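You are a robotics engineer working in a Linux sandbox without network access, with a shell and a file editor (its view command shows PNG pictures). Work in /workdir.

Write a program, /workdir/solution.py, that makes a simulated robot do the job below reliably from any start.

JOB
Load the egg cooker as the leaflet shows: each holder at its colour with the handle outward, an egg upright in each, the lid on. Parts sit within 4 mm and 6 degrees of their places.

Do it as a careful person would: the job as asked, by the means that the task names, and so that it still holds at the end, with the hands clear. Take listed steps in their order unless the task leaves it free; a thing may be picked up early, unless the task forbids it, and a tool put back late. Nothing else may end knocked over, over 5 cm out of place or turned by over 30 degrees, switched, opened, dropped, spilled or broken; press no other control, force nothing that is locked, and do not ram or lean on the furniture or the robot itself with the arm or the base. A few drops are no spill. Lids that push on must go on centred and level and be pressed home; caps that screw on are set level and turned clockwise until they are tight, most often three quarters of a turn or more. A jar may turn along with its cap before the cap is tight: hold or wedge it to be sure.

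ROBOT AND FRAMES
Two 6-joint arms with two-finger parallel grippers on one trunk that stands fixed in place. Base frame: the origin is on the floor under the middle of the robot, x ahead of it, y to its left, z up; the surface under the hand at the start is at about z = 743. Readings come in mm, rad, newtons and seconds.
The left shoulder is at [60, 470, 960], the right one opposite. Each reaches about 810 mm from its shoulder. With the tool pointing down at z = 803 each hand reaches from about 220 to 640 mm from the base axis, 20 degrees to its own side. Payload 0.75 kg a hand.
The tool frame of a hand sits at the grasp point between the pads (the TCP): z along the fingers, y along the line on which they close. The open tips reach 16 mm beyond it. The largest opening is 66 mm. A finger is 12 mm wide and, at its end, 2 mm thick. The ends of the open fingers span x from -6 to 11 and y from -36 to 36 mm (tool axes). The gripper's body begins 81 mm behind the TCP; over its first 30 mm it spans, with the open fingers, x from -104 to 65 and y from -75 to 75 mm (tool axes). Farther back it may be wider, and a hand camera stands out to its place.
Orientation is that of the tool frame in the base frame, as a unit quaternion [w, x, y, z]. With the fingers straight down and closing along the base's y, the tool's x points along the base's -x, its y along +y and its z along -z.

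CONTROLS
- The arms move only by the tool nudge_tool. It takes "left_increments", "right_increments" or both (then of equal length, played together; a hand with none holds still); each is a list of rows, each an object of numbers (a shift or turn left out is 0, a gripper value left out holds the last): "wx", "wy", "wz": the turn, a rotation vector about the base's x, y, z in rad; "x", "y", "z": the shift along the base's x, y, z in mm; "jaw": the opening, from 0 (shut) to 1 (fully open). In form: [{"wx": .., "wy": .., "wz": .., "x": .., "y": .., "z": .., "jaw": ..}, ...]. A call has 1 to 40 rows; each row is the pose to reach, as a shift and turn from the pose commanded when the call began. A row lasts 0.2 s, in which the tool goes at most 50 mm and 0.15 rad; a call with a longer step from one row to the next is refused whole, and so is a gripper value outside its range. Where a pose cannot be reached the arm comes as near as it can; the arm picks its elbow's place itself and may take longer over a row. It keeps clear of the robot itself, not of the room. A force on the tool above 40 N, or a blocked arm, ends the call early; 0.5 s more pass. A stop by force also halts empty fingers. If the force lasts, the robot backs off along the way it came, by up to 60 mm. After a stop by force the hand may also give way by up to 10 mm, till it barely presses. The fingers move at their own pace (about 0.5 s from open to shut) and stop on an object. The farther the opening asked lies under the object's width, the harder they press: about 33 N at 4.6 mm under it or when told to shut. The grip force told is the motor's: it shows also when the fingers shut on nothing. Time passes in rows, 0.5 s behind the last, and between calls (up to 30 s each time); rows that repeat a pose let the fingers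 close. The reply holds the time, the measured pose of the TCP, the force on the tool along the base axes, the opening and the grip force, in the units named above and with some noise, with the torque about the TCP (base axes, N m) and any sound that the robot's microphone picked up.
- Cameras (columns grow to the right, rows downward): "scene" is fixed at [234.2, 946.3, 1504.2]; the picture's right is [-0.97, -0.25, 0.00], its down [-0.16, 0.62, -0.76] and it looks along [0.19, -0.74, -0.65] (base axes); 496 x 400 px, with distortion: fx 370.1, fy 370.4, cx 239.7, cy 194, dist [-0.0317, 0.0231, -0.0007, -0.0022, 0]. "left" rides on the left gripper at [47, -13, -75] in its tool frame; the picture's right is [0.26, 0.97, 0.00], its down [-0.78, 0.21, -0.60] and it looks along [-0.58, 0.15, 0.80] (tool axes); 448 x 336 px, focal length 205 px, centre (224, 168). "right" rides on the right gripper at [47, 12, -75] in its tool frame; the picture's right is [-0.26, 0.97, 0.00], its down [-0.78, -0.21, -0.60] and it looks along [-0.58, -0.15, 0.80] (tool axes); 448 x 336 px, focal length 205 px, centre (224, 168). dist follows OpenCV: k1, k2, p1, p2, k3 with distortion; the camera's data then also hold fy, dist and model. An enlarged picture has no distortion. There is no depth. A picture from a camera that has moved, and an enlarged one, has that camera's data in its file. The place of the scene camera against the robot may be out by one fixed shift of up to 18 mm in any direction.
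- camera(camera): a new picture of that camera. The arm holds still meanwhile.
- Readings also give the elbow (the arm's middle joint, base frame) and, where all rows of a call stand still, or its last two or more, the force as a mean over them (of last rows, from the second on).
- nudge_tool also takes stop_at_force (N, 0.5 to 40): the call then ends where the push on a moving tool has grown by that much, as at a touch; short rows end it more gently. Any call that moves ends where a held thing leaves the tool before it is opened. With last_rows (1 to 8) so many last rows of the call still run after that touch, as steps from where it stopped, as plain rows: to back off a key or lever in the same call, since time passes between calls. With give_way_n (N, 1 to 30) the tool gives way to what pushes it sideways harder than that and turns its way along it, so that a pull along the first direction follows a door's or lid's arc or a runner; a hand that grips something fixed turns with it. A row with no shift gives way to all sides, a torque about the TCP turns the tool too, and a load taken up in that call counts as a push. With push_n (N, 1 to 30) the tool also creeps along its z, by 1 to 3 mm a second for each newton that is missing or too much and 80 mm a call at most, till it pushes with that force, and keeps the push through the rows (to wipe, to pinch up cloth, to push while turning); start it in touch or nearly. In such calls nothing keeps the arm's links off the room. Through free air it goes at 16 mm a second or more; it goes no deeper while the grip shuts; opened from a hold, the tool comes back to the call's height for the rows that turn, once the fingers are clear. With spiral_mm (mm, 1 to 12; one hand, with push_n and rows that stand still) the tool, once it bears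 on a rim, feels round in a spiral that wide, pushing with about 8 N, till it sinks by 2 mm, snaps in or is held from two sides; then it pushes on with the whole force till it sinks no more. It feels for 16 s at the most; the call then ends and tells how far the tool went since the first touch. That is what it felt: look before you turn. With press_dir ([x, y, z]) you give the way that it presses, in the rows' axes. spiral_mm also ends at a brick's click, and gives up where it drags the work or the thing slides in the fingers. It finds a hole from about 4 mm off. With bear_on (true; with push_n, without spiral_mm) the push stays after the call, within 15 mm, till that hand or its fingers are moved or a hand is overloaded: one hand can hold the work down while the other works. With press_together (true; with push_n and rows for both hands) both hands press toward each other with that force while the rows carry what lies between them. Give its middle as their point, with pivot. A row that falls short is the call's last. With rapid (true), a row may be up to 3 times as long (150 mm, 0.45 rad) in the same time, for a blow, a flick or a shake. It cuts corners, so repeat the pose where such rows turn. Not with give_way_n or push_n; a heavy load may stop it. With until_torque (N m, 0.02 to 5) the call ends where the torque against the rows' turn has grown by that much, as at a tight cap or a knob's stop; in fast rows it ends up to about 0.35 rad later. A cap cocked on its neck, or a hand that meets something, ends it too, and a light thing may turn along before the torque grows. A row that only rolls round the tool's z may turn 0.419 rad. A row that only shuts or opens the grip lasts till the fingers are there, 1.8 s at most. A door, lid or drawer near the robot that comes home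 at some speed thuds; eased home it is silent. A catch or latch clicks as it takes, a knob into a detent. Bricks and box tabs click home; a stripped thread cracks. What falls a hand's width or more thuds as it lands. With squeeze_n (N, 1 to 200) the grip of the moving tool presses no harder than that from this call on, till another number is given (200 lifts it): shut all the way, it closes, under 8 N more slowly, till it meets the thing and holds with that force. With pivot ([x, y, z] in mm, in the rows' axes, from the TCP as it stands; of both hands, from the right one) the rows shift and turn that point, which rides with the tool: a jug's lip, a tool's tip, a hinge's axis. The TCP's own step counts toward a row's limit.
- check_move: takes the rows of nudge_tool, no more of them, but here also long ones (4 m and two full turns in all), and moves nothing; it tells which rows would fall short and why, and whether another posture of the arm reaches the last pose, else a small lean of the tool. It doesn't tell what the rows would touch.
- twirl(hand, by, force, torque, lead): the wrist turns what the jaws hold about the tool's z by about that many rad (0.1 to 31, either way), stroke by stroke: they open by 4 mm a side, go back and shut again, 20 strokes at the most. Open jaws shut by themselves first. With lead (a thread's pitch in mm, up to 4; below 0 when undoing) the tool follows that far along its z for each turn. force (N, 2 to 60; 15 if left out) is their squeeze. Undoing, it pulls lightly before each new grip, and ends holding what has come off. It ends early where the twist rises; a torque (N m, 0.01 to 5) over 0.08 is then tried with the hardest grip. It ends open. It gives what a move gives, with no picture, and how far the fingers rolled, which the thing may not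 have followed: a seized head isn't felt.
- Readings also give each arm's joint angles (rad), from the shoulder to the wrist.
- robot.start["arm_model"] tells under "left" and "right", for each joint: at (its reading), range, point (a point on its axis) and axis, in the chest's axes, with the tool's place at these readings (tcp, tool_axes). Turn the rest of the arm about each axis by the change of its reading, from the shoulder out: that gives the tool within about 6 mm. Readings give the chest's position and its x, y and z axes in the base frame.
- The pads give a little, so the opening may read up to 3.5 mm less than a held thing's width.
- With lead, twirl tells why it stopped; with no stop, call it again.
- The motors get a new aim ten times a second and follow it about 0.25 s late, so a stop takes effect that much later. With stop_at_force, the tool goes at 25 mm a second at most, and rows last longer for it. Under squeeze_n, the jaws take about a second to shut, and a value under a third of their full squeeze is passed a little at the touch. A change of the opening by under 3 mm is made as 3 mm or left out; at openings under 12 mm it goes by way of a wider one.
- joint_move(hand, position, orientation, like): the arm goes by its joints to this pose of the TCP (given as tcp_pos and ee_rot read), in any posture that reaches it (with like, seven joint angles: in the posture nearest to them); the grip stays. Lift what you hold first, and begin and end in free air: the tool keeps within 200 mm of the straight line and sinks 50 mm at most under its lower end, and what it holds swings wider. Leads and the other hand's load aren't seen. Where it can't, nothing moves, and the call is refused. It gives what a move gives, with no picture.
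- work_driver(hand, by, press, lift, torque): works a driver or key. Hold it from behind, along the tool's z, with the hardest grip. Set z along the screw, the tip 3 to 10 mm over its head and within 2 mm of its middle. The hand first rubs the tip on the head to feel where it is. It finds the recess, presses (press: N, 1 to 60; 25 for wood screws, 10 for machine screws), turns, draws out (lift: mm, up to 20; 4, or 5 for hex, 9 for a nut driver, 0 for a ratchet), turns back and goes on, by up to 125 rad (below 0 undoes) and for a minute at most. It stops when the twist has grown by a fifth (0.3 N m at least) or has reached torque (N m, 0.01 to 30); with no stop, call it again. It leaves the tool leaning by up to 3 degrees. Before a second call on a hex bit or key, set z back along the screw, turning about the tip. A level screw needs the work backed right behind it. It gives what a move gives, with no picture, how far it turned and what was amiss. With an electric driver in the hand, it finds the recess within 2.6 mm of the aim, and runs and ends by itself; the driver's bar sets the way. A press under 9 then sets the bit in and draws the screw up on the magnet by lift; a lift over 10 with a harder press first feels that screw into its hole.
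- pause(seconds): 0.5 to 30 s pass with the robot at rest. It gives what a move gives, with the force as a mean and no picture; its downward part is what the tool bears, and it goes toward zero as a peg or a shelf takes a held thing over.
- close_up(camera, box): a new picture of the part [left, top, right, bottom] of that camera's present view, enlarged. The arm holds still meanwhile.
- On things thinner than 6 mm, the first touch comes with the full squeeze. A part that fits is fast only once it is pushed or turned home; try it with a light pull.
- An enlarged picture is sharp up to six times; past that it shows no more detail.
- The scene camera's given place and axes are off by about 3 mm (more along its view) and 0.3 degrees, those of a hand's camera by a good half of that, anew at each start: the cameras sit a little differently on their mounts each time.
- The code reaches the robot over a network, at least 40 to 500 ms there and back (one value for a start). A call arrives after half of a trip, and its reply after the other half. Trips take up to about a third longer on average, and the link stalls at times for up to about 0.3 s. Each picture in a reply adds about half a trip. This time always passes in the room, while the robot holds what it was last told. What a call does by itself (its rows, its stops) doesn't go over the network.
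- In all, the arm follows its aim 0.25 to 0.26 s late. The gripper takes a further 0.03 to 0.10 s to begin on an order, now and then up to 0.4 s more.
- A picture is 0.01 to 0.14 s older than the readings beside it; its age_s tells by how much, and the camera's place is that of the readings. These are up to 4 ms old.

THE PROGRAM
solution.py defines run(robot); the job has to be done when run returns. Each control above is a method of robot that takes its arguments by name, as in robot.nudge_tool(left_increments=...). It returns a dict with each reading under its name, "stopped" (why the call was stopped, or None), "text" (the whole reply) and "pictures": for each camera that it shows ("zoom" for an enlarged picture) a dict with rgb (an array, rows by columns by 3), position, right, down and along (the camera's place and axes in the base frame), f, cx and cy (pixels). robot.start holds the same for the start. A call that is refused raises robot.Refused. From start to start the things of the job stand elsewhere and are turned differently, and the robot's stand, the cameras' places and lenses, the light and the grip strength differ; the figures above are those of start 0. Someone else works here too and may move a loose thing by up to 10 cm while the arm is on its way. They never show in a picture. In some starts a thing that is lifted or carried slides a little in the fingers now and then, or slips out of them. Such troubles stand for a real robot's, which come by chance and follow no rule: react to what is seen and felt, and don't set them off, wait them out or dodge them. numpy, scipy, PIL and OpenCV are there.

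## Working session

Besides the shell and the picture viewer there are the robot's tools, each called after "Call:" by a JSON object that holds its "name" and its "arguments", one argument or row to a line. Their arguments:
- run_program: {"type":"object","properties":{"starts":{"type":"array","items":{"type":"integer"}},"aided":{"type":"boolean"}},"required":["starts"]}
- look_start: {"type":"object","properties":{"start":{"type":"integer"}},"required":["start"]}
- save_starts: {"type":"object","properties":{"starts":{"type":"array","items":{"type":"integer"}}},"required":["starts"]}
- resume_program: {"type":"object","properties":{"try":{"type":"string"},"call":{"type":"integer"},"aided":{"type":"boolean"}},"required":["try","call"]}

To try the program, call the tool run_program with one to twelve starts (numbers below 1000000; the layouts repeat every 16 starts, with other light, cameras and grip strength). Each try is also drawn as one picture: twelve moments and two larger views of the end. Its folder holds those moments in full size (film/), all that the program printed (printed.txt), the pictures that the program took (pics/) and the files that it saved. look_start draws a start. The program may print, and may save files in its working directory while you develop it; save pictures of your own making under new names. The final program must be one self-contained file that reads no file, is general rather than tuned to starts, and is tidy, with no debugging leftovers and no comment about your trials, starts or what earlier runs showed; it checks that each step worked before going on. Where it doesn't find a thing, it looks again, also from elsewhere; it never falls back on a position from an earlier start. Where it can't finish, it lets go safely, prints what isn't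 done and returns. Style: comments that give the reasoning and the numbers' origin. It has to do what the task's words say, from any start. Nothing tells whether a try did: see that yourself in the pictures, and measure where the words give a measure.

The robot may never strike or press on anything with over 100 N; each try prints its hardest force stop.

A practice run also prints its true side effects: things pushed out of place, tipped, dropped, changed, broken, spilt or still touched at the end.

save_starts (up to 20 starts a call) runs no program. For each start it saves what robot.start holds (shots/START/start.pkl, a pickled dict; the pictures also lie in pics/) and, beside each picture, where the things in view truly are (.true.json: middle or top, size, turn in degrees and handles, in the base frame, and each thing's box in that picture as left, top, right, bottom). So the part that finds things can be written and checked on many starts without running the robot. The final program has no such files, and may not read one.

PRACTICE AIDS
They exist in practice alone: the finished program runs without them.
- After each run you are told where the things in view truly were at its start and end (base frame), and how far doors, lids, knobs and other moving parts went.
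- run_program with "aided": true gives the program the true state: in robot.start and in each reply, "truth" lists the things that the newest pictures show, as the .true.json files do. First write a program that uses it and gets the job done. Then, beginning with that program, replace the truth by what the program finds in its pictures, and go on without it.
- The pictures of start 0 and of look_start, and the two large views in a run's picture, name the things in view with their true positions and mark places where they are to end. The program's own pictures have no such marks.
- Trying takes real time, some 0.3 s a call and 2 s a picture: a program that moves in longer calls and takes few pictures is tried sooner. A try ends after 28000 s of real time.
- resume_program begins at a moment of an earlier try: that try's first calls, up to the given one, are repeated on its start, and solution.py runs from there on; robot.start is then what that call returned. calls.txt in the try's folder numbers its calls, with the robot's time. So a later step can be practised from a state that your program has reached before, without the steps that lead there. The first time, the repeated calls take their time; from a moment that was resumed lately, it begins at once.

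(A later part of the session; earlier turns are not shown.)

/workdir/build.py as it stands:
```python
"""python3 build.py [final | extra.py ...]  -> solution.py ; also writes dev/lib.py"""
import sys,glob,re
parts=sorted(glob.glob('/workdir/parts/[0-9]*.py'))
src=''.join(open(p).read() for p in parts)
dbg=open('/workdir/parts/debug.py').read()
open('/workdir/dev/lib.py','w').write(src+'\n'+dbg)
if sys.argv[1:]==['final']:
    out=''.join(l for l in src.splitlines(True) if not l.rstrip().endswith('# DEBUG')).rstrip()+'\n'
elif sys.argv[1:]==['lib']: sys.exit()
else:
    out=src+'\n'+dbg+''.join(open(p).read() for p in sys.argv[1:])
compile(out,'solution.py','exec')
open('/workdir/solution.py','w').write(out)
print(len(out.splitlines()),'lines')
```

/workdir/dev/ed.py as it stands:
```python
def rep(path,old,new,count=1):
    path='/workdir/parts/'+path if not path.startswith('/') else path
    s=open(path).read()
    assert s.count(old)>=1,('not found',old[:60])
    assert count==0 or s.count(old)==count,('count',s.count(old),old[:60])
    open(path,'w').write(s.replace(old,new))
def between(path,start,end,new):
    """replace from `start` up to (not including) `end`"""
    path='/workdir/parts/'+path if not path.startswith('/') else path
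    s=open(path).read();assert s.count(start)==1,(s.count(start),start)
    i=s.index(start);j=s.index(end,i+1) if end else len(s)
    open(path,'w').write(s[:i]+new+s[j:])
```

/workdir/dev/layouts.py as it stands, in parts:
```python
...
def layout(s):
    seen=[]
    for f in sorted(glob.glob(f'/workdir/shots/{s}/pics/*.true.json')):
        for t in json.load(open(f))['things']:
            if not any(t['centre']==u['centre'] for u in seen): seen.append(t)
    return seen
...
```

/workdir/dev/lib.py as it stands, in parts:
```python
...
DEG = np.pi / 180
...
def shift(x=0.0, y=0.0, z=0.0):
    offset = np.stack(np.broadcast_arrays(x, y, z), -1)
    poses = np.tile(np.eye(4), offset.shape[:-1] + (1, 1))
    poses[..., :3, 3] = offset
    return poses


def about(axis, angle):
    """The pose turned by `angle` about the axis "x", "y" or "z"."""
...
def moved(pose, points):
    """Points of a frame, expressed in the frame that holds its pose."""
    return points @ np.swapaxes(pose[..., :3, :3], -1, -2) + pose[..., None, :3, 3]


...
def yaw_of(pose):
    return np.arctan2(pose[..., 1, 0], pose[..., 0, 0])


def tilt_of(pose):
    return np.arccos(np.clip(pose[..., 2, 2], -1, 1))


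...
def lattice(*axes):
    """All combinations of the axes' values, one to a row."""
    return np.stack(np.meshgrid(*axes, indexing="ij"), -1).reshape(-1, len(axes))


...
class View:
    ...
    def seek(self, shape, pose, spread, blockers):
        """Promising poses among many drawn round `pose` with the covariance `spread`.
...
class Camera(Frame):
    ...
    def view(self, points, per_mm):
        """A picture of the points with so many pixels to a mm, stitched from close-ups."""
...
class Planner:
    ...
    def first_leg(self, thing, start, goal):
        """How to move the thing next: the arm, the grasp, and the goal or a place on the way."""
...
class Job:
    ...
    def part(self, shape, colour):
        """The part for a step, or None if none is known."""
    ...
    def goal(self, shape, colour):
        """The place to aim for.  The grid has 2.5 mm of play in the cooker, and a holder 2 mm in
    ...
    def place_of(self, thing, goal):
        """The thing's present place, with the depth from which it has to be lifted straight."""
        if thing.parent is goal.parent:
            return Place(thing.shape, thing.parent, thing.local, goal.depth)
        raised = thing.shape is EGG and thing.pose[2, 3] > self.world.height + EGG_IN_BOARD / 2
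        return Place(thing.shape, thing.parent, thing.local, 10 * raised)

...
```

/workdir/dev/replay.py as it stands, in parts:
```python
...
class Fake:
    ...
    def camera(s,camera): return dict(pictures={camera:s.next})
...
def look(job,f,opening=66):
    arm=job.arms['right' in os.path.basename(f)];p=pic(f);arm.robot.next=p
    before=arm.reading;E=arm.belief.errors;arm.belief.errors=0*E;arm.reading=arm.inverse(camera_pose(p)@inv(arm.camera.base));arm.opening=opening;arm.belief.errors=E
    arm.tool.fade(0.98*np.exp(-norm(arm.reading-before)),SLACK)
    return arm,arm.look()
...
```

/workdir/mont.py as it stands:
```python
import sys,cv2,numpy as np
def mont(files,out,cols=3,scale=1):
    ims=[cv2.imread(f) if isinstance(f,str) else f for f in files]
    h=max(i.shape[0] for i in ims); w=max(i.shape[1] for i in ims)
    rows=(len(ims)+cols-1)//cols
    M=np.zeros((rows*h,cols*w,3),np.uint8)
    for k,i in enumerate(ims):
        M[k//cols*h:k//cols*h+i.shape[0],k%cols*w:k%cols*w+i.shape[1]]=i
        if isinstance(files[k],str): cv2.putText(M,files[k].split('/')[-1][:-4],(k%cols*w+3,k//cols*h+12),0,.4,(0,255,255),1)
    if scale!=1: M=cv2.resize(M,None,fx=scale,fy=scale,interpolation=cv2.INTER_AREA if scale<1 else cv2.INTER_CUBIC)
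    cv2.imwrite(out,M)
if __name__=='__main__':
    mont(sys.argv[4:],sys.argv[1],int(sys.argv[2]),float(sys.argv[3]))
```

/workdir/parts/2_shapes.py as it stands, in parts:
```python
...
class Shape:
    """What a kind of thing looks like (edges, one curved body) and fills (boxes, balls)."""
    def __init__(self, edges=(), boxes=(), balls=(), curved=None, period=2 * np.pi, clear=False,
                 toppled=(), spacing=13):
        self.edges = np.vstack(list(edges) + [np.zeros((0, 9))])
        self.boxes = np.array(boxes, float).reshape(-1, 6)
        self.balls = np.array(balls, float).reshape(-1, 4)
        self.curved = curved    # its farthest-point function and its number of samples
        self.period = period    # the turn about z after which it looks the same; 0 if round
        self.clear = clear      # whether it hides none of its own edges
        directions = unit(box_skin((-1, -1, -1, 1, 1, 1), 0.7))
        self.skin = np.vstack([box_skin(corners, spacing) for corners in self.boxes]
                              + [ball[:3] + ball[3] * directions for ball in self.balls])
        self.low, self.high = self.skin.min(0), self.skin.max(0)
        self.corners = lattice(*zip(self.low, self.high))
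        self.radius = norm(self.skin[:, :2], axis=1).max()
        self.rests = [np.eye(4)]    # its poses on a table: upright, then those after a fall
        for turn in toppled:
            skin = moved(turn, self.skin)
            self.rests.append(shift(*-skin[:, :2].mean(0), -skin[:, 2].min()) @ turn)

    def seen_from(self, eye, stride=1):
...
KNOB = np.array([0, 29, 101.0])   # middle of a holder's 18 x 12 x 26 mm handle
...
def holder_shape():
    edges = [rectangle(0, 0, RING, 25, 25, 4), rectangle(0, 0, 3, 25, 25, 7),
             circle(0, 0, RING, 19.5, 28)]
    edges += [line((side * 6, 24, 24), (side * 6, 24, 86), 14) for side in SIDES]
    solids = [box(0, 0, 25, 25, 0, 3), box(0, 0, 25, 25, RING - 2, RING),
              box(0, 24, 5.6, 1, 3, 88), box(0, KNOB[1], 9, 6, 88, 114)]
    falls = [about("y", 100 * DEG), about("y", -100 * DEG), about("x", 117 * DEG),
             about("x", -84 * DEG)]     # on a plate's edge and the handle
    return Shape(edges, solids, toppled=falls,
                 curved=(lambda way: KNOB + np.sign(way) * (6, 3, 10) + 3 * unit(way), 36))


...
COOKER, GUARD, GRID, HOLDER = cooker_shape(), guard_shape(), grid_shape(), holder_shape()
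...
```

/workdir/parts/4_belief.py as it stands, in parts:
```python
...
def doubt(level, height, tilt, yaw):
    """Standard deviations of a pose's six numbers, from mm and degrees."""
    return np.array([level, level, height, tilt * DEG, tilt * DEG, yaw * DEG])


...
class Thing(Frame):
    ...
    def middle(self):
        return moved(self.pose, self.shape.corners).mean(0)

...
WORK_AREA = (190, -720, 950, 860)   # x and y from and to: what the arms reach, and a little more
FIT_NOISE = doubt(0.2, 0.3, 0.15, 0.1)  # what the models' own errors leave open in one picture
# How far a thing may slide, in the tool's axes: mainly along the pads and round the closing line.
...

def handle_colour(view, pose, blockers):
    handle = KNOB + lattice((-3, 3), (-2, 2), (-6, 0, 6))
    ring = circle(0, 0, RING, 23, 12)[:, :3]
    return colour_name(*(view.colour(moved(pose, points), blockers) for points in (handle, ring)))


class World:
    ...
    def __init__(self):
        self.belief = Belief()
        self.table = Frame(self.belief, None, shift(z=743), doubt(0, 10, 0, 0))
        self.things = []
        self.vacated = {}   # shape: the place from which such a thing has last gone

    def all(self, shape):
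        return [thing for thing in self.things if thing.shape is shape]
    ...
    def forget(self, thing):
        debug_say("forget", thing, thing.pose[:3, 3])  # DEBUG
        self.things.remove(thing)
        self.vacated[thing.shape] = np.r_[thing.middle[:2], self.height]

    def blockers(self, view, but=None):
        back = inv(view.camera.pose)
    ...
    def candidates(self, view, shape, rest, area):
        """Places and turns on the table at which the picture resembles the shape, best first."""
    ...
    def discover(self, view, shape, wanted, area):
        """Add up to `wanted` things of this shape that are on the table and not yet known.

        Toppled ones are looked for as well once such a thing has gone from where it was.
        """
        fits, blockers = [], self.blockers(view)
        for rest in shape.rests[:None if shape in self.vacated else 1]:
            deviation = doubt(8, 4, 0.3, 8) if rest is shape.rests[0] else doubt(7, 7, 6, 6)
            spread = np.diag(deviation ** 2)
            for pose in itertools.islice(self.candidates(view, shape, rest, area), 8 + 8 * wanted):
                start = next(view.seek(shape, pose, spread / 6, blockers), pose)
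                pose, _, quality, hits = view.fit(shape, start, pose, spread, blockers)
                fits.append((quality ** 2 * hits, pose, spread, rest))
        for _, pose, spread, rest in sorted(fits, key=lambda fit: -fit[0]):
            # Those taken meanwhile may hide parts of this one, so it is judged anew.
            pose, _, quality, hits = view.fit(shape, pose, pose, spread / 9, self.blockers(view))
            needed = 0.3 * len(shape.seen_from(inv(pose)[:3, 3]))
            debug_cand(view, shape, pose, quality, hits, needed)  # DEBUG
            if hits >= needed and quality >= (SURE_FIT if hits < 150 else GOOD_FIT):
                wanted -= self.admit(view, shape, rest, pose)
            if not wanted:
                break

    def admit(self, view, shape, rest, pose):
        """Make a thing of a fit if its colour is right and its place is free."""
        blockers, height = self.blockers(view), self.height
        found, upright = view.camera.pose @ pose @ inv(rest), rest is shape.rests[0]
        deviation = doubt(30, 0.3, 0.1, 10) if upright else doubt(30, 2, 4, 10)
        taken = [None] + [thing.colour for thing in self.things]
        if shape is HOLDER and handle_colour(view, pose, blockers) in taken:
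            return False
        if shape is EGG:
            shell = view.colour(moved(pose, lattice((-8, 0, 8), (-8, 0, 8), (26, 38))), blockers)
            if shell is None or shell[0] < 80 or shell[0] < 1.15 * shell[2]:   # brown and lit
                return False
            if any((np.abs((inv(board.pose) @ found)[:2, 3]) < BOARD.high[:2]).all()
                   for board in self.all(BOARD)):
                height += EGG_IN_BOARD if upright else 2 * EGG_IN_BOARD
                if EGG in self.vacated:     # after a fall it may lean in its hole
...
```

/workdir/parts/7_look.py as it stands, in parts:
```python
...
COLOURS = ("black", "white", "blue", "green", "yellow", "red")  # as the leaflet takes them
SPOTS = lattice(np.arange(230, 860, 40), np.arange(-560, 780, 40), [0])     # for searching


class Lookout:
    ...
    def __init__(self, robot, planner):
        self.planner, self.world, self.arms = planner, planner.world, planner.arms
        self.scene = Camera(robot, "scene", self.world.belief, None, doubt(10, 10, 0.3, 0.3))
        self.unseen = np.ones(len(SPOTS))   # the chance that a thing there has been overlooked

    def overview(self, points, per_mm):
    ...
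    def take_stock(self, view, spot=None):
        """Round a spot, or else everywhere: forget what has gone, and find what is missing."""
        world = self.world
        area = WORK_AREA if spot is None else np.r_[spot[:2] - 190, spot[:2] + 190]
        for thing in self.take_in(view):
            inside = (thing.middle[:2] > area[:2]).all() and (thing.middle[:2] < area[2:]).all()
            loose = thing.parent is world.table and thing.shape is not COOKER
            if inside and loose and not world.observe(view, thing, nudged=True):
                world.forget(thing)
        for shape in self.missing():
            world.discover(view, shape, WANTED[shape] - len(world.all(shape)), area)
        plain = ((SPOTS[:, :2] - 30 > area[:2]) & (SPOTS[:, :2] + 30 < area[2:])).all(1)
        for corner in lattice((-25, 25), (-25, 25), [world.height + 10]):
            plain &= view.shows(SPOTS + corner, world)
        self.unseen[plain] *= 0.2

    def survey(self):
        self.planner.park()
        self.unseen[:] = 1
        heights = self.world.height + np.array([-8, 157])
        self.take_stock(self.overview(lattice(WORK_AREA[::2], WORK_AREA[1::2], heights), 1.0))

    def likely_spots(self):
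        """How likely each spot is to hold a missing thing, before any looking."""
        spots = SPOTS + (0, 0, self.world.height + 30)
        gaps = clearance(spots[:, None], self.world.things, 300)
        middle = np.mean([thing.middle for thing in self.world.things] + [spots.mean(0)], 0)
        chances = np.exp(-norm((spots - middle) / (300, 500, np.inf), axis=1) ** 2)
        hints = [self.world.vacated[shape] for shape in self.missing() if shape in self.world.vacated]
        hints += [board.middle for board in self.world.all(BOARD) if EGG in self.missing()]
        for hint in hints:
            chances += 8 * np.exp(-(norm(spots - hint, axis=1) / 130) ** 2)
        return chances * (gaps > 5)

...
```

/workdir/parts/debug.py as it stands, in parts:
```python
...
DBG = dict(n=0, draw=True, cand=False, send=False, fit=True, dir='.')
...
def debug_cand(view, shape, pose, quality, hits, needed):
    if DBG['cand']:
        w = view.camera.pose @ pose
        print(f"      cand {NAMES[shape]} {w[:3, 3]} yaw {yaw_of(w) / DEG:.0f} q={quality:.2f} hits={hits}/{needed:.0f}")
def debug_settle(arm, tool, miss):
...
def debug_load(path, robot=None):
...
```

```bash
cd /workdir; for d in runs/0*; do f=$d/log.txt; [ -f $f ] || f=$d/printed.txt; grep -A4 "TROUBLE.*held thing left" $f 2>/dev/null | grep -E "TROUBLE|found|forget" | sed "s/TROUBLE.*row/slip row/; s/(.*//" | tr '\n' ' ' | cut -c1-330 | sed "s|^|$(basename $d) |"; done | grep -v '^$' | grep slip; echo; grep -n "TROUBLE\|search\|found el\|forget" runs/033_start15/log.txt | cut -c1-120 | head -50
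```

```text
022_start4 [737] slip row 5  [740] forget green holder [ 511.6 -110.6  783.8] [801] slip row 5  [804] forget green holder [ 520.3 -103.4  794.3] 
027_start3 [2192] slip row 7  
027_start5 [759] slip row 9  [762] forget green holder [ 617.8 -117.2  831.1] [770] found green holder [685.  -14.3 770.6] 83 
029_start11 [1589] slip row 3  [1591] forget egg [305.3  -4.3 771.3] [1608] found egg [319.6  30.8 765.9] 94 [1804] slip row 1  [2027] slip row 4  [2030] forget egg [301.7   1.  778. ] [2042] found egg [292.6  30.7 766. ] 95 
029_start14 [1096] slip row 5  [1098] forget egg [318.7  -0.  778.5] [1111] found egg [338.1  23.  760.7] 98 [1539] slip row 4  [1542] forget egg [319.   -0.7 772.8] [1556] found egg [304.9  43.8 760.7] 95 [2347] slip row 5  
029_start15 [1432] slip row 6  [1435] forget green holder [ 647.3 -146.2  791.5] [1447] found green holder [ 624.9 -150.3  801.8] 0 [4304] slip row 16  [4307] forget egg [320.7  11.7 914.7] [4334] found egg [345.6 -30.4 766. ] 96 
029_start3 [1223] slip row 7  [1226] forget yellow holder [375.8 -89.4 795.5] [1241] found yellow holder [ 376.6 -205.8  765.1] 83 
033_start18 [931] slip row 7  [934] forget blue holder [274.1 -12.3 805. ] 
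033_start20 [1402] slip row 13  [2475] slip row 5  [2478] forget lid [446.6 614.5 783.5] [2493] found lid [448.  614.3 755.7] 0 
033_start24 [1677] slip row 17  [1680] forget egg [303.6   0.9 902.9] [1690] found egg [ 307.6 -116.6  758.7] 89 

24:[144] search [ 630.  -120.   764.5] ['element guard', 'egg board', 'egg', 'holder']
27:[180] search [670.    0.  764.4] ['element guard', 'egg board', 'egg', 'holder']
28:[210] search [ 630.  -280.   764.4] ['element guard', 'egg board', 'egg', 'holder']
42:[239] search [ 510.  -480.   764.8] ['element guard', 'egg', 'holder']
45:[264] search [430.  -80.  765.5] ['element guard', 'holder']
50:[285] search [ 510.  -160.   765.7] ['element guard']
51:[306] search [390.  120.  765.5] ['element guard']
52:[335] search [ 630.  -440.   765.1] ['element guard']
53:[362] search [ 310.  -240.   765.4] ['element guard']
54:[381] search [670.  120.  765.4] ['element guard']
55:[418] search [710.  -80.  765.4] ['element guard']
56:[450] search [670.  280.  765.3] ['element guard']
57:[488] search [550.  -40.  765.4] ['element guard']
58:[520] search [310.  -80.  765.3] ['element guard']
60:[533] TROUBLE the element guard is not found
61:[545] search [ 550.  -120.   765.2] ['element guard']
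62:[576] search [ 590.  -320.   765.2] ['element guard']
63:[595] search [ 670.  -120.   765.4] ['element guard']
64:[616] search [670.    0.  765.4] ['element guard']
65:[640] search [ 350.  -200.   765.4] ['element guard']
66:[658] search [390.   80.  765.4] ['element guard']
67:[687] search [ 590.  -480.   765.3] ['element guard']
68:[713] search [670.  120.  765.3] ['element guard']
69:[750] search [ 670.  -240.   765.3] ['element guard']
70:[782] search [470.  -40.  765.3] ['element guard']
71:[813] search [ 470.  -400.   765.3] ['element guard']
72:[835] search [ 670.  -400.   765.3] ['element guard']
73:[858] search [710.  -80.  765.4] ['element guard']
74:[888] search [630.  320.  765.4] ['element guard']
76:[957] TROUBLE the element guard is not found
77:[967] search [ 550.  -120.   765.4] ['element guard']
78:[997] search [ 590.  -320.   765.4] ['element guard']
79:[1016] search [ 670.  -120.   765.5] ['element guard']
80:[1036] search [670.    0.  765.5] ['element guard']
81:[1061] search [390.    0.  765.5] ['element guard']
82:[1086] search [ 350.  -240.   765.5] ['element guard']
83:[1106] search [ 590.  -480.   765.5] ['element guard']
84:[1123] search [ 670.  -240.   765.5] ['element guard']
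85:[1156] search [670.  120.  765.5] ['element guard']
86:[1194] search [ 470.  -400.   765.5] ['element guard']
87:[1219] search [390.  200.  765.5] ['element guard']
89:[1234] found element guard [326.8 353.1 762.7] 0
```

```bash
cd /workdir; P=runs/033_start15/pics; sed -n 1,24p runs/033_start15/log.txt | cut -c1-150; python3 mont.py v/b.png 6 0.45 $(ls $P/0[0-4]*_zoom.png); ls dev
```

```text
   fit#1 scene cooker: q=0.90 hits=378 step=[-11.5  -6.7  11.2] [-0.1 -0.2  0. ] s=1
[18] found cooker [525.8  79.2 802.6] 0
   fit#2 scene leaflet: q=0.91 hits=153 step=[-1.3 -1.2  1.3] [ 0.  -0.4 -0. ] s=4
[18] found leaflet [857.3   7.2 876.4] 0
   fit#3 scene holder grid: q=0.66 hits=289 step=[-1.1 -1.3 -1.7] [ 0.2 -0.2  0. ] s=4
[18] found holder grid [657.1 370.9 772.4] 0
   fit#4 scene lid: q=0.82 hits=163 step=[ 0.  -0.   0.1] [-0.1  0.3 -0. ] s=3
[18] found lid [533.1 570.  762.2] 0
   fit#5 scene egg: q=0.84 hits=54 step=[-1.3  2.6  1.6] [-0.  -0.  -0.6] s=0
[18] found egg [ 710.2 -327.2  774.9] 0
   fit#6 scene egg: q=0.72 hits=46 step=[-0.7  1.5  1.1] [-0.   0.   4.4] s=0
[18] found egg [ 603.6 -401.5  774.9] 0
   fit#7 scene egg: q=0.64 hits=41 step=[ 0.4 -2.8 -0.7] [-0.  -0.   4.4] s=0
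[18] found egg [ 470.9 -400.9  774.9] 0
   fit#8 scene egg: q=0.83 hits=40 step=[ 0.5 -1.6 -1.1] [-0.  -0.  -4.6] s=0
[18] found egg [ 469.1 -466.2  774.9] 0
   fit#9 scene holder: q=0.84 hits=112 step=[-2.5  0.1 -1.6] [-0.1  0.  -0.1] s=1
[18] found red holder [ 607.5 -271.   803.1] 0
   fit#10 scene holder: q=0.87 hits=82 step=[1.3 0.7 1. ] [-0.   0.  -0.1] s=0
[18] found black holder [ 486.3 -152.2  803. ] 0
   fit#11 scene holder: q=0.92 hits=77 step=[1.1 0.3 0.7] [-0.1 -0.  -0.1] s=0
[18] found green holder [ 635.1 -154.4  803. ] 0
[144] cooker [530.2  86.  744.4] -90.45108411898626 [ 9.  9. 10.  7. 10. 10.] [3 4 5 0 1 2]
[144] search [ 630.  -120.   764.5] ['element guard', 'egg board', 'egg', 'holder']
base0.py
base1.py
cal.pkl
cookers.pkl
cookers2.pkl
corner.py
corner2.py
corner3.py
corner4.py
creep.py
creep2.py
drift.py
ed.py
eggfric.py
eggs.py
f1.py
f2.py
hand.py
l7.py
layouts.py
lib.py
lib_old.py
m1.py
m2.py
m3.py
m4.py
m5.py
m6.py
m7.py
mkresume.py
noway.py
off1.py
off10.py
off11.py
off12.py
off13.py
off14.py
off15.py
off16.py
off17.py
off2.py
off3.py
off4.py
off5.py
off6.py
off7.py
off8.py
off9.py
outcomes.py
reach.py
replay.py
sim.py
t_mosaic.py
t_opt.py
topple.py
u.py
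vis0.py
why.py
```

View /workdir/v/b.png

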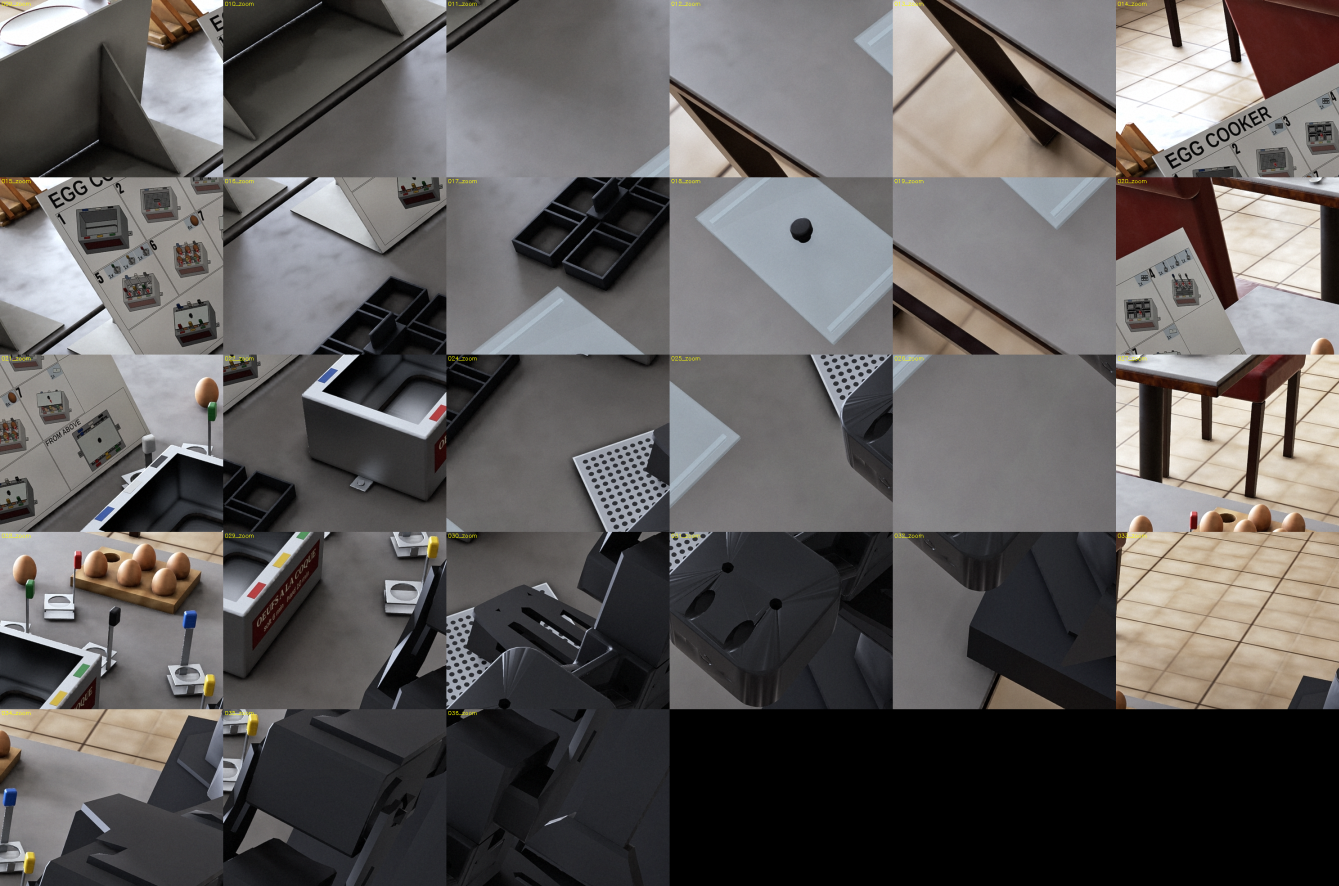

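```bash
cd /workdir; cp -r parts parts_v4; cat dev/replay.py; cat dev/corner.py; cat dev/ed.py; cat dev/l7.py
```

```text
import sys,json,glob,os
sys.path.insert(0,'/workdir/dev')
from lib import *
def pic(f):
    d=json.load(open(f[:-4]+'.json'));d['rgb']=cv2.imread(f)[:,:,::-1].copy();return d
class Fake:
    def __init__(s,run):
        n=int(run.split('start')[1])
        s.start=pickle.load(open(f'/workdir/shots/{n}/start.pkl','rb')) if os.path.exists(f'/workdir/shots/{n}') else pickle.load(open(f'{run}/start.pkl','rb'))
        s.files=[f for f in sorted(glob.glob(run+'/pics/*.png'),key=lambda f:int(os.path.basename(f).split('_')[0])) if not os.path.basename(f).startswith('000')]
        s.zooms=[f for f in s.files if 'zoom' in f];s.next=None
    def close_up(s,**k): return dict(pictures=dict(zoom=pic(s.zooms.pop(0))))
    def camera(s,camera): return dict(pictures={camera:s.next})
def begin(run):
    robot=Fake(run);job=Job(robot)
    for a in job.arms: a.reading=a.parked.copy()
    return robot,job
def look(job,f,opening=66):
    arm=job.arms['right' in os.path.basename(f)];p=pic(f);arm.robot.next=p
    before=arm.reading;E=arm.belief.errors;arm.belief.errors=0*E;arm.reading=arm.inverse(camera_pose(p)@inv(arm.camera.base));arm.opening=opening;arm.belief.errors=E
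    arm.tool.fade(0.98*np.exp(-norm(arm.reading-before)),SLACK)
    return arm,arm.look()
if __name__=='__main__':
    DBG.update(draw=False,screen=True,fit=False)
    import lib; lib.debug_say=lambda *a:a[0]=='absent' and print('    ',*a)
    for run in [a for a in sys.argv[1:] if a[0]!='-']:
        DBG.update(fit=False)
        robot,job=begin(run);job.lookout.survey()
        DBG.update(fit='-q' not in sys.argv,all='-a' in sys.argv)
        for f in [f for f in robot.files if 'zoom' not in f][:10]:
            if '-l' in sys.argv: DBG['fit']='left' in f
            arm,v=look(job,f);job.lookout.take_in(v)
        T=json.load(open(f"/workdir/shots/{run.split('start')[1]}/pics/000_scene.true.json"))['things']
        E=np.array([min((x.middle-t['centre'] for x in job.world.things),key=norm) for t in T]);E=E[norm(E,axis=1)<25]
        print(run,[NAMES[s] for s in job.lookout.missing()],'offset',E.mean(0),'scatter',E.std(0),*[np.r_[a.belief.errors[a.slot]/DEG,a.belief.errors[a.stand.slot][:3]] for a in job.arms]);print('   ',[dict(m) for m in job.lookout.marks.values()], [{k:round(float(v),1) for k,v in t.votes.items()} for t in job.world.all(HOLDER)])
from sim import *
def setup(s,upto):
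    job=make(s)
    for st in STEPS:
        if st==upto: break
        th=job.part(*st);g=job.goal(*st);th.attach(g.parent,g.pose)
    return job
def best(job,step,beyond,rise,gap,reserve,rolls=np.arange(-30,31,3),side=0,eggs=True):
    th=job.part(*step);place=job.goal(*step);pl=job.planner
    az,lean,roll=lattice(np.arange(0,360,5),np.arange(-45,46,3),rolls).T*DEG
    tools=place.pose@shift(z=EGG_WAIST+rise)@about('z',az)@about('x',roll)@about('y',np.pi+lean)@shift(side,0,beyond)@shift(*-TIP)
    out=[]
    others=[o for o in pl.others(th) if norm(o.middle-place.pose[:3,3])<200 and (eggs or o.shape is not EGG)]
    for arm in job.arms:
        j=arm.inverse(tools);ok=arm.allows(j,reserve)&arm.allows(arm.inverse(shift(z=16)@tools),reserve)
        if not ok.any(): out.append('-');continue
        idx=np.flatnonzero(ok)
        r=np.concatenate([arm.room(j[p],43+gap,others) for p in np.array_split(idx,1+len(idx)//2000)])
        k=idx[r.argmax()]
        sk=hand_skin(43+gap);d=clearance(moved(tools[k],sk)[:,None],others);o=np.argsort(d)[:3]
        out.append(f"{arm.side[0]} room {r.max():.1f} az {az[k]/DEG:.0f} lean {lean[k]/DEG:.0f} roll {roll[k]/DEG:.0f} j={j[k][1:3].round(2).tolist()} pts {[(sk[i].round().tolist(),round(float(d[i]),1)) for i in o[:2]]}")
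    return out
if __name__=='__main__':
  for s in map(int,sys.argv[1:]):
    step=(EGG,'green');job=setup(s,step);print(s,job.goal(*step).pose[:3,3])
    for a in [(5,0,6,1),(1,0,6,1),(-3,0,6,1),(-3,0,6,0.3),(-3,0,4,1),(1,5,6,1),(1,10,6,1),(-3,5,6,1)]:
        print(' ',a,*best(job,step,*a),sep='\n      ',flush=True)
def rep(path,old,new,count=1):
    path='/workdir/parts/'+path if not path.startswith('/') else path
    s=open(path).read()
    assert s.count(old)>=1,('not found',old[:60])
    assert count==0 or s.count(old)==count,('count',s.count(old),old[:60])
    open(path,'w').write(s.replace(old,new))
def between(path,start,end,new):
    """replace from `start` up to (not including) `end`"""
    path='/workdir/parts/'+path if not path.startswith('/') else path
    s=open(path).read();assert s.count(start)==1,(s.count(start),start)
    i=s.index(start);j=s.index(end,i+1) if end else len(s)
    open(path,'w').write(s[:i]+new+s[j:])
from corner import *
def draw(job,th,name,sc=1.2):
    im=np.full((900,900,3),255,np.uint8); c=th.middle-(120,0,0)
    def px(p): return np.c_[450-(p[:,1]-c[1])*sc,450-(p[:,0]-c[0])*sc].astype(np.int32)
    for t in job.world.things+[Thing(PEDESTAL,job.world.table,np.eye(4))]:
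        col=(0,0,255) if t is th else (0,0,0)
        for b in t.shape.boxes: cv2.polylines(im,[cv2.convexHull(px(moved(t.pose,lattice(*zip(b[:3],b[3:])))))],True,col,1)
        if t.shape is EGG: cv2.polylines(im,[cv2.convexHull(px(moved(t.pose,t.shape.skin)))],True,col,1)
        if t.colour: cv2.putText(im,t.colour,tuple(map(int,px(t.middle[None])[0])),0,.6,(255,0,0),1)
    for a in job.arms: cv2.line(im,tuple(map(int,px(th.middle[None])[0])),tuple(map(int,px(a.shoulder[None])[0])),(0,200,0),1)
    return im
if __name__=='__main__':
    job=debug_load('../runs/022_start7/job00.pkl')
    class A: pass
    job.arms=[A(),A()]; job.arms[0].shoulder=np.array([60,470,960.]); job.arms[1].shoulder=np.array([60,-470,960.])
    th=[t for t in job.world.things if t.colour=='white'][0]
    print(moved(th.pose,KNOB),th.pose[:3,3],[norm(moved(th.pose,KNOB)-a.shoulder) for a in job.arms])
    cv2.imwrite('/tmp/v.png',draw(job,th,''))
```

```bash
cd /workdir/dev; cat > /tmp/e.py <<'E'
import sys; sys.path.insert(0,'/workdir/dev')
from ed import *
rep('2_shapes.py','''                 toppled=(), spacing=13):''','''                 toppled=(), leaning=(), spacing=13):''')
rep('2_shapes.py','''        self.rests = [np.eye(4)]    # its poses on a table: upright, then those after a fall
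        for turn in toppled:
            skin = moved(turn, self.skin)
            self.rests.append(shift(*-skin[:, :2].mean(0), -skin[:, 2].min()) @ turn)
''','''        # Its poses on a table: upright, then those after a fall; and those against a neighbour.
        self.rests = [np.eye(4)] + [self.grounded(turn) for turn in toppled]
        self.leans = [self.grounded(turn) for turn in leaning]

    def grounded(self, turn):
        skin = moved(turn, self.skin)
        return shift(*-skin[:, :2].mean(0), -skin[:, 2].min()) @ turn
''')
rep('2_shapes.py','''    return Shape(edges, solids, toppled=falls,
''','''    leans = [*about("x", np.arange(-24, -80, -15) * DEG),   # mostly toward the heavy handle
             *about("y", np.array([-70, -45, 45, 70]) * DEG)]
    return Shape(edges, solids, toppled=falls, leaning=leans,
''')
between('4_belief.py','''        Toppled ones are looked for as well''','''                start = next(view.seek(shape, pose, spread / 6''','''        Once such a thing has gone from where it was, toppled ones are looked for as well, and
        leaning ones near that place.
        """
        fits, blockers, searches = [], self.blockers(view), [(shape.rests[0], area)]
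        if shape in self.vacated:
            searches += [(rest, area) for rest in shape.rests[1:]]
            searches += [(lean, around(self.vacated[shape], 140)) for lean in shape.leans]
        for rest, patch in searches:
            deviation = doubt(8, 4, 0.3, 8) if rest is shape.rests[0] else doubt(7, 7, 6, 6)
            spread = np.diag(deviation ** 2)
            for pose in itertools.islice(self.candidates(view, shape, rest, patch), 8 + 8 * wanted):
''')
rep('4_belief.py','''        deviation = doubt(30, 0.3, 0.1, 10) if upright else doubt(30, 2, 4, 10)
''','''        deviation = doubt(30, 0.3, 0.1, 10) if upright else doubt(30, 2, 4, 10)
        if any(rest is lean for lean in shape.leans):
            deviation = doubt(30, 5, 8, 10)
''')
rep('4_belief.py','''FIT_NOISE =''','''SPOTS = lattice(np.arange(230, 860, 40), np.arange(-560, 780, 40), [0])     # for searching it
FIT_NOISE =''')
rep('7_look.py','''SPOTS = lattice(np.arange(230, 860, 40), np.arange(-560, 780, 40), [0])     # for searching
''','')
rep('4_belief.py','''def handle_colour(''','''def around(spot, half_width):
    return np.r_[spot[:2] - half_width, spot[:2] + half_width]


def handle_colour(''')
rep('7_look.py','np.r_[spot[:2] - 190, spot[:2] + 190]','around(spot, 190)')
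rep('4_belief.py','''has last gone
''','''has last gone
        self.unseen = np.ones(len(SPOTS))   # the chance that a missing thing there was overlooked
''')
rep('4_belief.py','''np.r_[thing.middle[:2], self.height]
''','''np.r_[thing.middle[:2], self.height]
        self.unseen[:] = 1
''')
rep('7_look.py','''        self.unseen = np.ones(len(SPOTS))   # the chance that a thing there has been overlooked
''','')
rep('7_look.py','''        self.unseen[:] = 1
''','')
rep('7_look.py','self.unseen[plain]','world.unseen[plain]')
rep('7_look.py','self.unseen','self.world.unseen',2)
rep('7_look.py','''        middle = np.mean([thing.middle for thing in self.world.things] + [spots.mean(0)], 0)
        chances = np.exp(-norm((spots - middle) / (300, 500, np.inf), axis=1) ** 2)
''','''        chances = np.exp(-norm((spots - spots.mean(0)) / (350, 650, np.inf), axis=1) ** 2)
''')
E
python3 /tmp/e.py; cd ..; python3 build.py lib; cd dev; cat > off18.py <<'E'
from replay import *
import time
DBG.update(draw=False,screen=True,fit=True,cand=False)
run='/workdir/runs/033_start18'
class F(Fake):
    def __init__(s): s.zooms=[f'{run}/pics/{k}_zoom.png' for k in range(574,600)]
for mode in ('survey',606,652,655):
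    robot=F();job=debug_load(run+'/job09.pkl')
    for o in [job.lookout.scene]+job.arms+[a.camera for a in job.arms]: o.robot=robot
    w=job.world;w.unseen=np.ones(len(SPOTS))
    for a in job.arms: a.reading=a.parked.copy();a.opening=66
    w.forget(job.part(HOLDER,'blue'));t=time.time()
    if mode=='survey': job.lookout.survey()
    else:
        arm,v=look(job,f'{run}/pics/{mode}_right.png');job.lookout.take_stock(v,np.array([350,0,766.]))
    th=job.part(HOLDER,'blue');print(mode,round(time.time()-t),th and (th.middle,tilt_of(th.pose)/DEG,yaw_of(th.pose)/DEG))
    if th and mode in('survey',606):
        for k in (603,606,652,655):
            arm,v=look(job,f'{run}/pics/{k}_right.png');job.lookout.take_stock(v,th.middle)
        print(th.middle,tilt_of(th.pose)/DEG,yaw_of(th.pose)/DEG,moved(th.pose,KNOB))
        g=job.goal(HOLDER,'blue');job.planner.first_leg(th,job.place_of(th,g),g)
E
export OMP_NUM_THREADS=1; python3 off18.py
```

```text
[0] forget blue holder [276.2 -14.9 746.4]
   fit#1 scene holder: q=0.59 hits=81 step=[ 3.9  2.8 -2.3] [ 3.  -2.1  3.6] s=0
[0] found white holder [226.8 -41.5 805.7] 21
survey 28 None
[0] forget blue holder [276.2 -14.9 746.4]
   fit#2 right holder: q=0.71 hits=99 step=[-0.5  1.1  1. ] [ 0.7  1.3 -0.6] s=0
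[0] found white holder [224.2 -44.4 807.3] 23
606 9 None
[0] forget blue holder [276.2 -14.9 746.4]
   fit#3 right holder: q=0.83 hits=60 step=[2.5 2.5 0.5] [ 1.3 -6.2  2.3] s=1
[0] found holder [226.  -47.7 806.3] 23
652 8 None
[0] forget blue holder [276.2 -14.9 746.4]
655 8 None
```

```bash
cd /workdir/dev; sed -i "s/DBG.update(draw=False,screen=True,fit=True,cand=False)/DBG.update(draw=True,dir='\/tmp',screen=True,fit=True,cand=True)/" off18.py; python3 - <<'E'
import sys; sys.path.insert(0,'/workdir/dev')
from ed import *
rep('debug.py','''yaw {yaw_of(w) / DEG:.0f} q=''','''yaw {yaw_of(w) / DEG:.0f} tilt {tilt_of(w) / DEG:.0f} q=''')
E
python3 ../build.py lib; export OMP_NUM_THREADS=1; python3 off18.py | head -24; cd ..; python3 - <<'E'
import cv2,numpy as np
from mont import mont
a=cv2.imread('/tmp/fit001.jpg');a=cv2.resize(a,None,fx=500/a.shape[0],fy=500/a.shape[0])
b=cv2.resize(cv2.imread('/tmp/fit002.jpg')[200:400,330:530],(500,500));c=cv2.resize(cv2.imread('/tmp/fit003.jpg')[150:350,480:680],(500,500))
mont([a,b,c],'v/a.png',3,.8)
E
```

```text
[0] forget blue holder [276.2 -14.9 746.4]
      cand holder [249.4 -30.3 759.8] yaw 120 tilt 30 q=0.71 hits=94/40
   fit#1 scene holder: q=0.59 hits=81 step=[ 3.9  2.8 -2.3] [ 3.  -2.1  3.6] s=0
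[0] found white holder [226.8 -41.5 805.7] 21
survey 25 None
[0] forget blue holder [276.2 -14.9 746.4]
      cand holder [250.5 -29.5 756.7] yaw 119 tilt 30 q=0.90 hits=117/39
      cand holder [247.7 -32.3 761.1] yaw 122 tilt 29 q=0.88 hits=113/39
   fit#2 right holder: q=0.71 hits=99 step=[-0.5  1.1  1. ] [ 0.7  1.3 -0.6] s=0
[0] found white holder [224.2 -44.4 807.3] 23
606 9 None
[0] forget blue holder [276.2 -14.9 746.4]
      cand holder [248.4 -32.  762. ] yaw 121 tilt 29 q=0.91 hits=77/41
      cand holder [248.3 -32.1 762.3] yaw 122 tilt 29 q=0.90 hits=76/41
   fit#3 right holder: q=0.83 hits=60 step=[2.5 2.5 0.5] [ 1.3 -6.2  2.3] s=1
[0] found holder [226.  -47.7 806.3] 23
652 9 None
[0] forget blue holder [276.2 -14.9 746.4]
      cand holder [ 181.4 -136.4  766.8] yaw 6 tilt 78 q=0.59 hits=91/46
      cand holder [181.9 -96.  768.3] yaw 169 tilt 78 q=0.61 hits=89/44
      cand holder [ 136.6 -123.1  778. ] yaw 176 tilt 91 q=0.67 hits=59/26
      cand holder [247.  -33.7 758.3] yaw 109 tilt 27 q=0.72 hits=46/44
      cand holder [140.9 -86.8 777. ] yaw 162 tilt 102 q=0.57 hits=82/44
      cand holder [181.2 -97.6 764.9] yaw -21 tilt 78 q=0.58 hits=88/46
```

View /workdir/v/a.png

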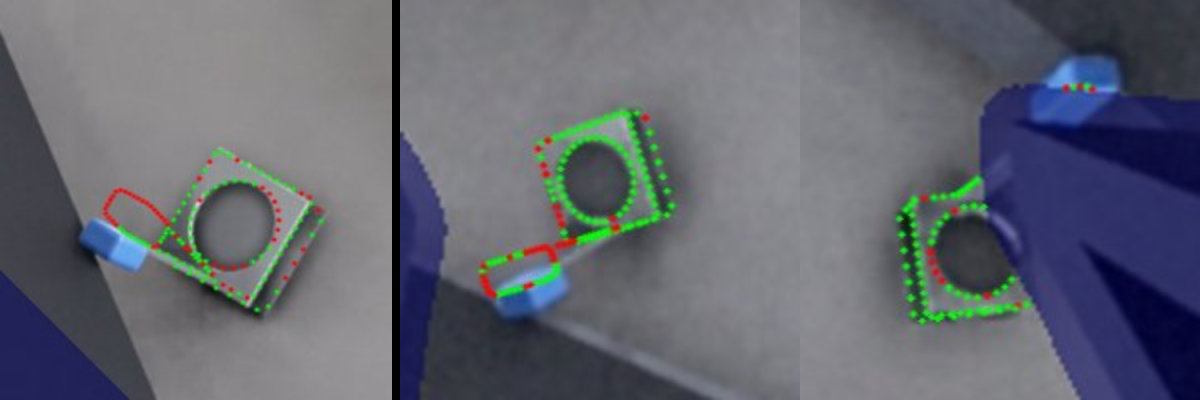

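```bash
cd /workdir/dev; python3 - <<'E'
import sys; sys.path.insert(0,'/workdir/dev')
from ed import *
rep('4_belief.py','''        if any(rest is lean for lean in shape.leans):
            deviation = doubt(30, 5, 8, 10)
''','')
rep('4_belief.py','''        found, upright = view.camera''','''        if any(rest is lean for lean in shape.leans):   # any angle is possible, so the fit's holds
            rest = shape.grounded(view.camera.pose @ pose)
        found, upright = view.camera''')
E
python3 ../build.py lib; export OMP_NUM_THREADS=1; sed -i 's/cand=True/cand=False/' off18.py; python3 off18.py 2>&1| tail -24; cat sim.py
```

```text
[0] forget blue holder [276.2 -14.9 746.4]
survey 29 None
[0] forget blue holder [276.2 -14.9 746.4]
   fit#1 right holder: q=0.77 hits=100 step=[ 0.3  0.1 -0.7] [ 0.  -0.3 -0.4] s=0
[0] found blue holder [223.9 -53.3 808.3] 29
606 9 (array([223.9, -53.3, 808.3]), np.float64(29.260098608878828), np.float64(126.67299249891235))
[224.1 -51.4 805.8] 29.409017116054454 126.16151558660555 [[192.4 -79.2 832.8]]
[0] plan blue holder take [3.  2.7] leave [1.8 inf] -> right 10.6 [275.  45.] lean/roll [20.  0.] w 50.0 tips [ 0.   1.  17.2] 61
[0] forget blue holder [276.2 -14.9 746.4]
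   fit#2 right holder: q=0.90 hits=77 step=[-0.9 -0.9  1.4] [-0.5  0.5 -0.3] s=0
[0] found blue holder [221.  -47.5 807.1] 29
652 9 (array([221. , -47.5, 807.1]), np.float64(29.16137070975953), np.float64(121.0076706449513))
[0] forget blue holder [276.2 -14.9 746.4]
655 9 None
from lib import *
import lib,json,sys,time
from layouts import layout
DBG.update(draw=False,screen=True,fit=False); lib.debug_say=lambda *a:None
K=pickle.load(open('/workdir/dev/cookers.pkl','rb'))
class R: pass
last={}
def dp(self, thing, taking, leaving, costs, places, target, arm, grasp): last.update(cost=costs.min(),take=taking.min(),leave=leaving[0].min(),n=len(places),g=grasp.copy())
lib.debug_plan=dp
def make(s):
    r=R();r.start=pickle.load(open(f'/workdir/shots/{s}/start.pkl','rb'));job=Job(r);w=job.world;z=K[s]['z']
    w.table.base=shift(z=z)
    for a in job.arms: a.reading=a.parked.copy()
    c=K[s]['cooker'];c=flat(*c[:2,3],z,yaw_of(c));l=K[s].get('leaflet',c@shift(80,200));l=flat(*l[:2,3],z,yaw_of(l))
    w.things+=[Thing(COOKER,w.table,c),Thing(LEAFLET,w.table,l)]
    for t in layout(s):
        shape=[k for k,n in NAMES.items() if n.split()[-1]==t['name'].split()[-1]][0]
        if shape is LEAFLET: continue
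        p=flat(*t['centre'][:2],z,t['yaw']*DEG)
        if shape is HOLDER: p=p@shift(y=-5)
        if shape is EGG and t['centre'][2]>z+31: p=shift(z=6)@p
        th=Thing(shape,w.table,p);w.things.append(th)
        if shape is HOLDER: th.votes[t['name'].split()[0]]=1
    job.cells=dict(zip(COLOURS,[(x,side) for side in (1,-1) for x in COLUMNS]))
    return job
def bring(job,step,thing=None):
    thing=thing or job.part(*step);goal=job.goal(*step);out=''
    for _ in range(6):
        t=time.time()
        try: arm,g,target=job.planner.first_leg(thing,job.place_of(thing,goal),goal)
        except Trouble: out+='NOWAY';break
        out+=f"{arm.side[0].upper()}{last['take']:.0f}" + (f"[{time.time()-t:.0f}s]" if time.time()-t>15 else '')
        thing.attach(target.parent,target.pose)
        if target is goal: out+=f">{last['leave']:.0f}"+(f"w{g['width']:.0f}" if thing.shape is HOLDER else f"(r{np.arcsin(g['pose'][2,1])/DEG:.0f},z{moved(g['pose'],TIP)[0,2]-24.5:.0f})" if thing.shape is EGG and last['leave']>3 else '');break
    thing.attach(goal.parent,goal.pose)
    return out
STEPS=list(dict.fromkeys(itertools.chain(*STAGES)))
if __name__=='__main__':
    for s in map(int,sys.argv[1:]):
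        job=make(s);print(s,*[bring(job,st) for st in STEPS],flush=True)
```

```bash
cd /workdir/dev; export OMP_NUM_THREADS=1; cat layouts.py | head -20; python3 l7.py; python3 - <<'E'
import sys; sys.path.insert(0,'/workdir/dev')
from layouts import layout
import os
for s in (7,23,39,55,71,87,103,1007,500007):
    if os.path.exists(f'/workdir/shots/{s}'):
        print(s,[(t['name'].split()[0],t['centre'],t['yaw']) for t in layout(s) if t['name'].split()[0] in('white','leaflet','green')])
E
```

```text
import json,glob
def layout(s):
    seen=[]
    for f in sorted(glob.glob(f'/workdir/shots/{s}/pics/*.true.json')):
        for t in json.load(open(f))['things']:
            if not any(t['centre']==u['centre'] for u in seen): seen.append(t)
    return seen
if __name__=='__main__':
  for s in range(16):
    L=layout(s)
    print(s, '; '.join(f"{t['name'].replace(' egg holder','').split()[-1][:6]} {t['centre'][0]:.0f},{t['centre'][1]:.0f}/{t['yaw']:.0f}" for t in sorted(L,key=lambda t:t['name']) if t['name']!='brown egg'), '| eggs',[(round(t['centre'][0]),round(t['centre'][1])) for t in L if t['name']=='brown egg'])
7 [('green', [566.0, -24.0, 803.0], 85.0), ('white', [749.0, 3.0, 803.0], -74.0)]
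23 [('green', [519.0, 28.0, 801.0], 85.0), ('white', [702.0, 55.0, 801.0], -74.0)]
39 [('green', [519.0, 28.0, 790.0], 85.0), ('white', [702.0, 55.0, 790.0], -74.0)]
55 [('green', [566.0, -25.0, 804.0], 85.0), ('white', [749.0, 3.0, 804.0], -74.0)]
71 [('green', [519.0, 28.0, 788.0], 85.0), ('white', [702.0, 55.0, 788.0], -74.0)]
87 [('green', [519.0, 28.0, 797.0], 85.0), ('white', [702.0, 55.0, 797.0], -74.0)]
103 [('green', [566.0, -25.0, 792.0], 85.0), ('white', [749.0, 3.0, 792.0], -74.0)]
1007 [('green', [637.0, -149.0, 798.0], 106.0), ('white', [675.0, -41.0, 798.0], 60.0)]
500007 [('green', [572.0, 75.0, 807.0], 85.0), ('white', [754.0, 103.0, 807.0], -74.0)]Traceback (most recent call last):
  File "/workdir/dev/l7.py", line 16, in <module>
    th=[t for t in job.world.things if t.colour=='white'][0]
                                       ^^^^^^^^
  File "/workdir/dev/lib.py", line 665, in colour
    return max(self.votes, key=self.votes.get, default=None)
               ^^^^^^^^^^
AttributeError: 'Thing' object has no attribute 'votes'
```

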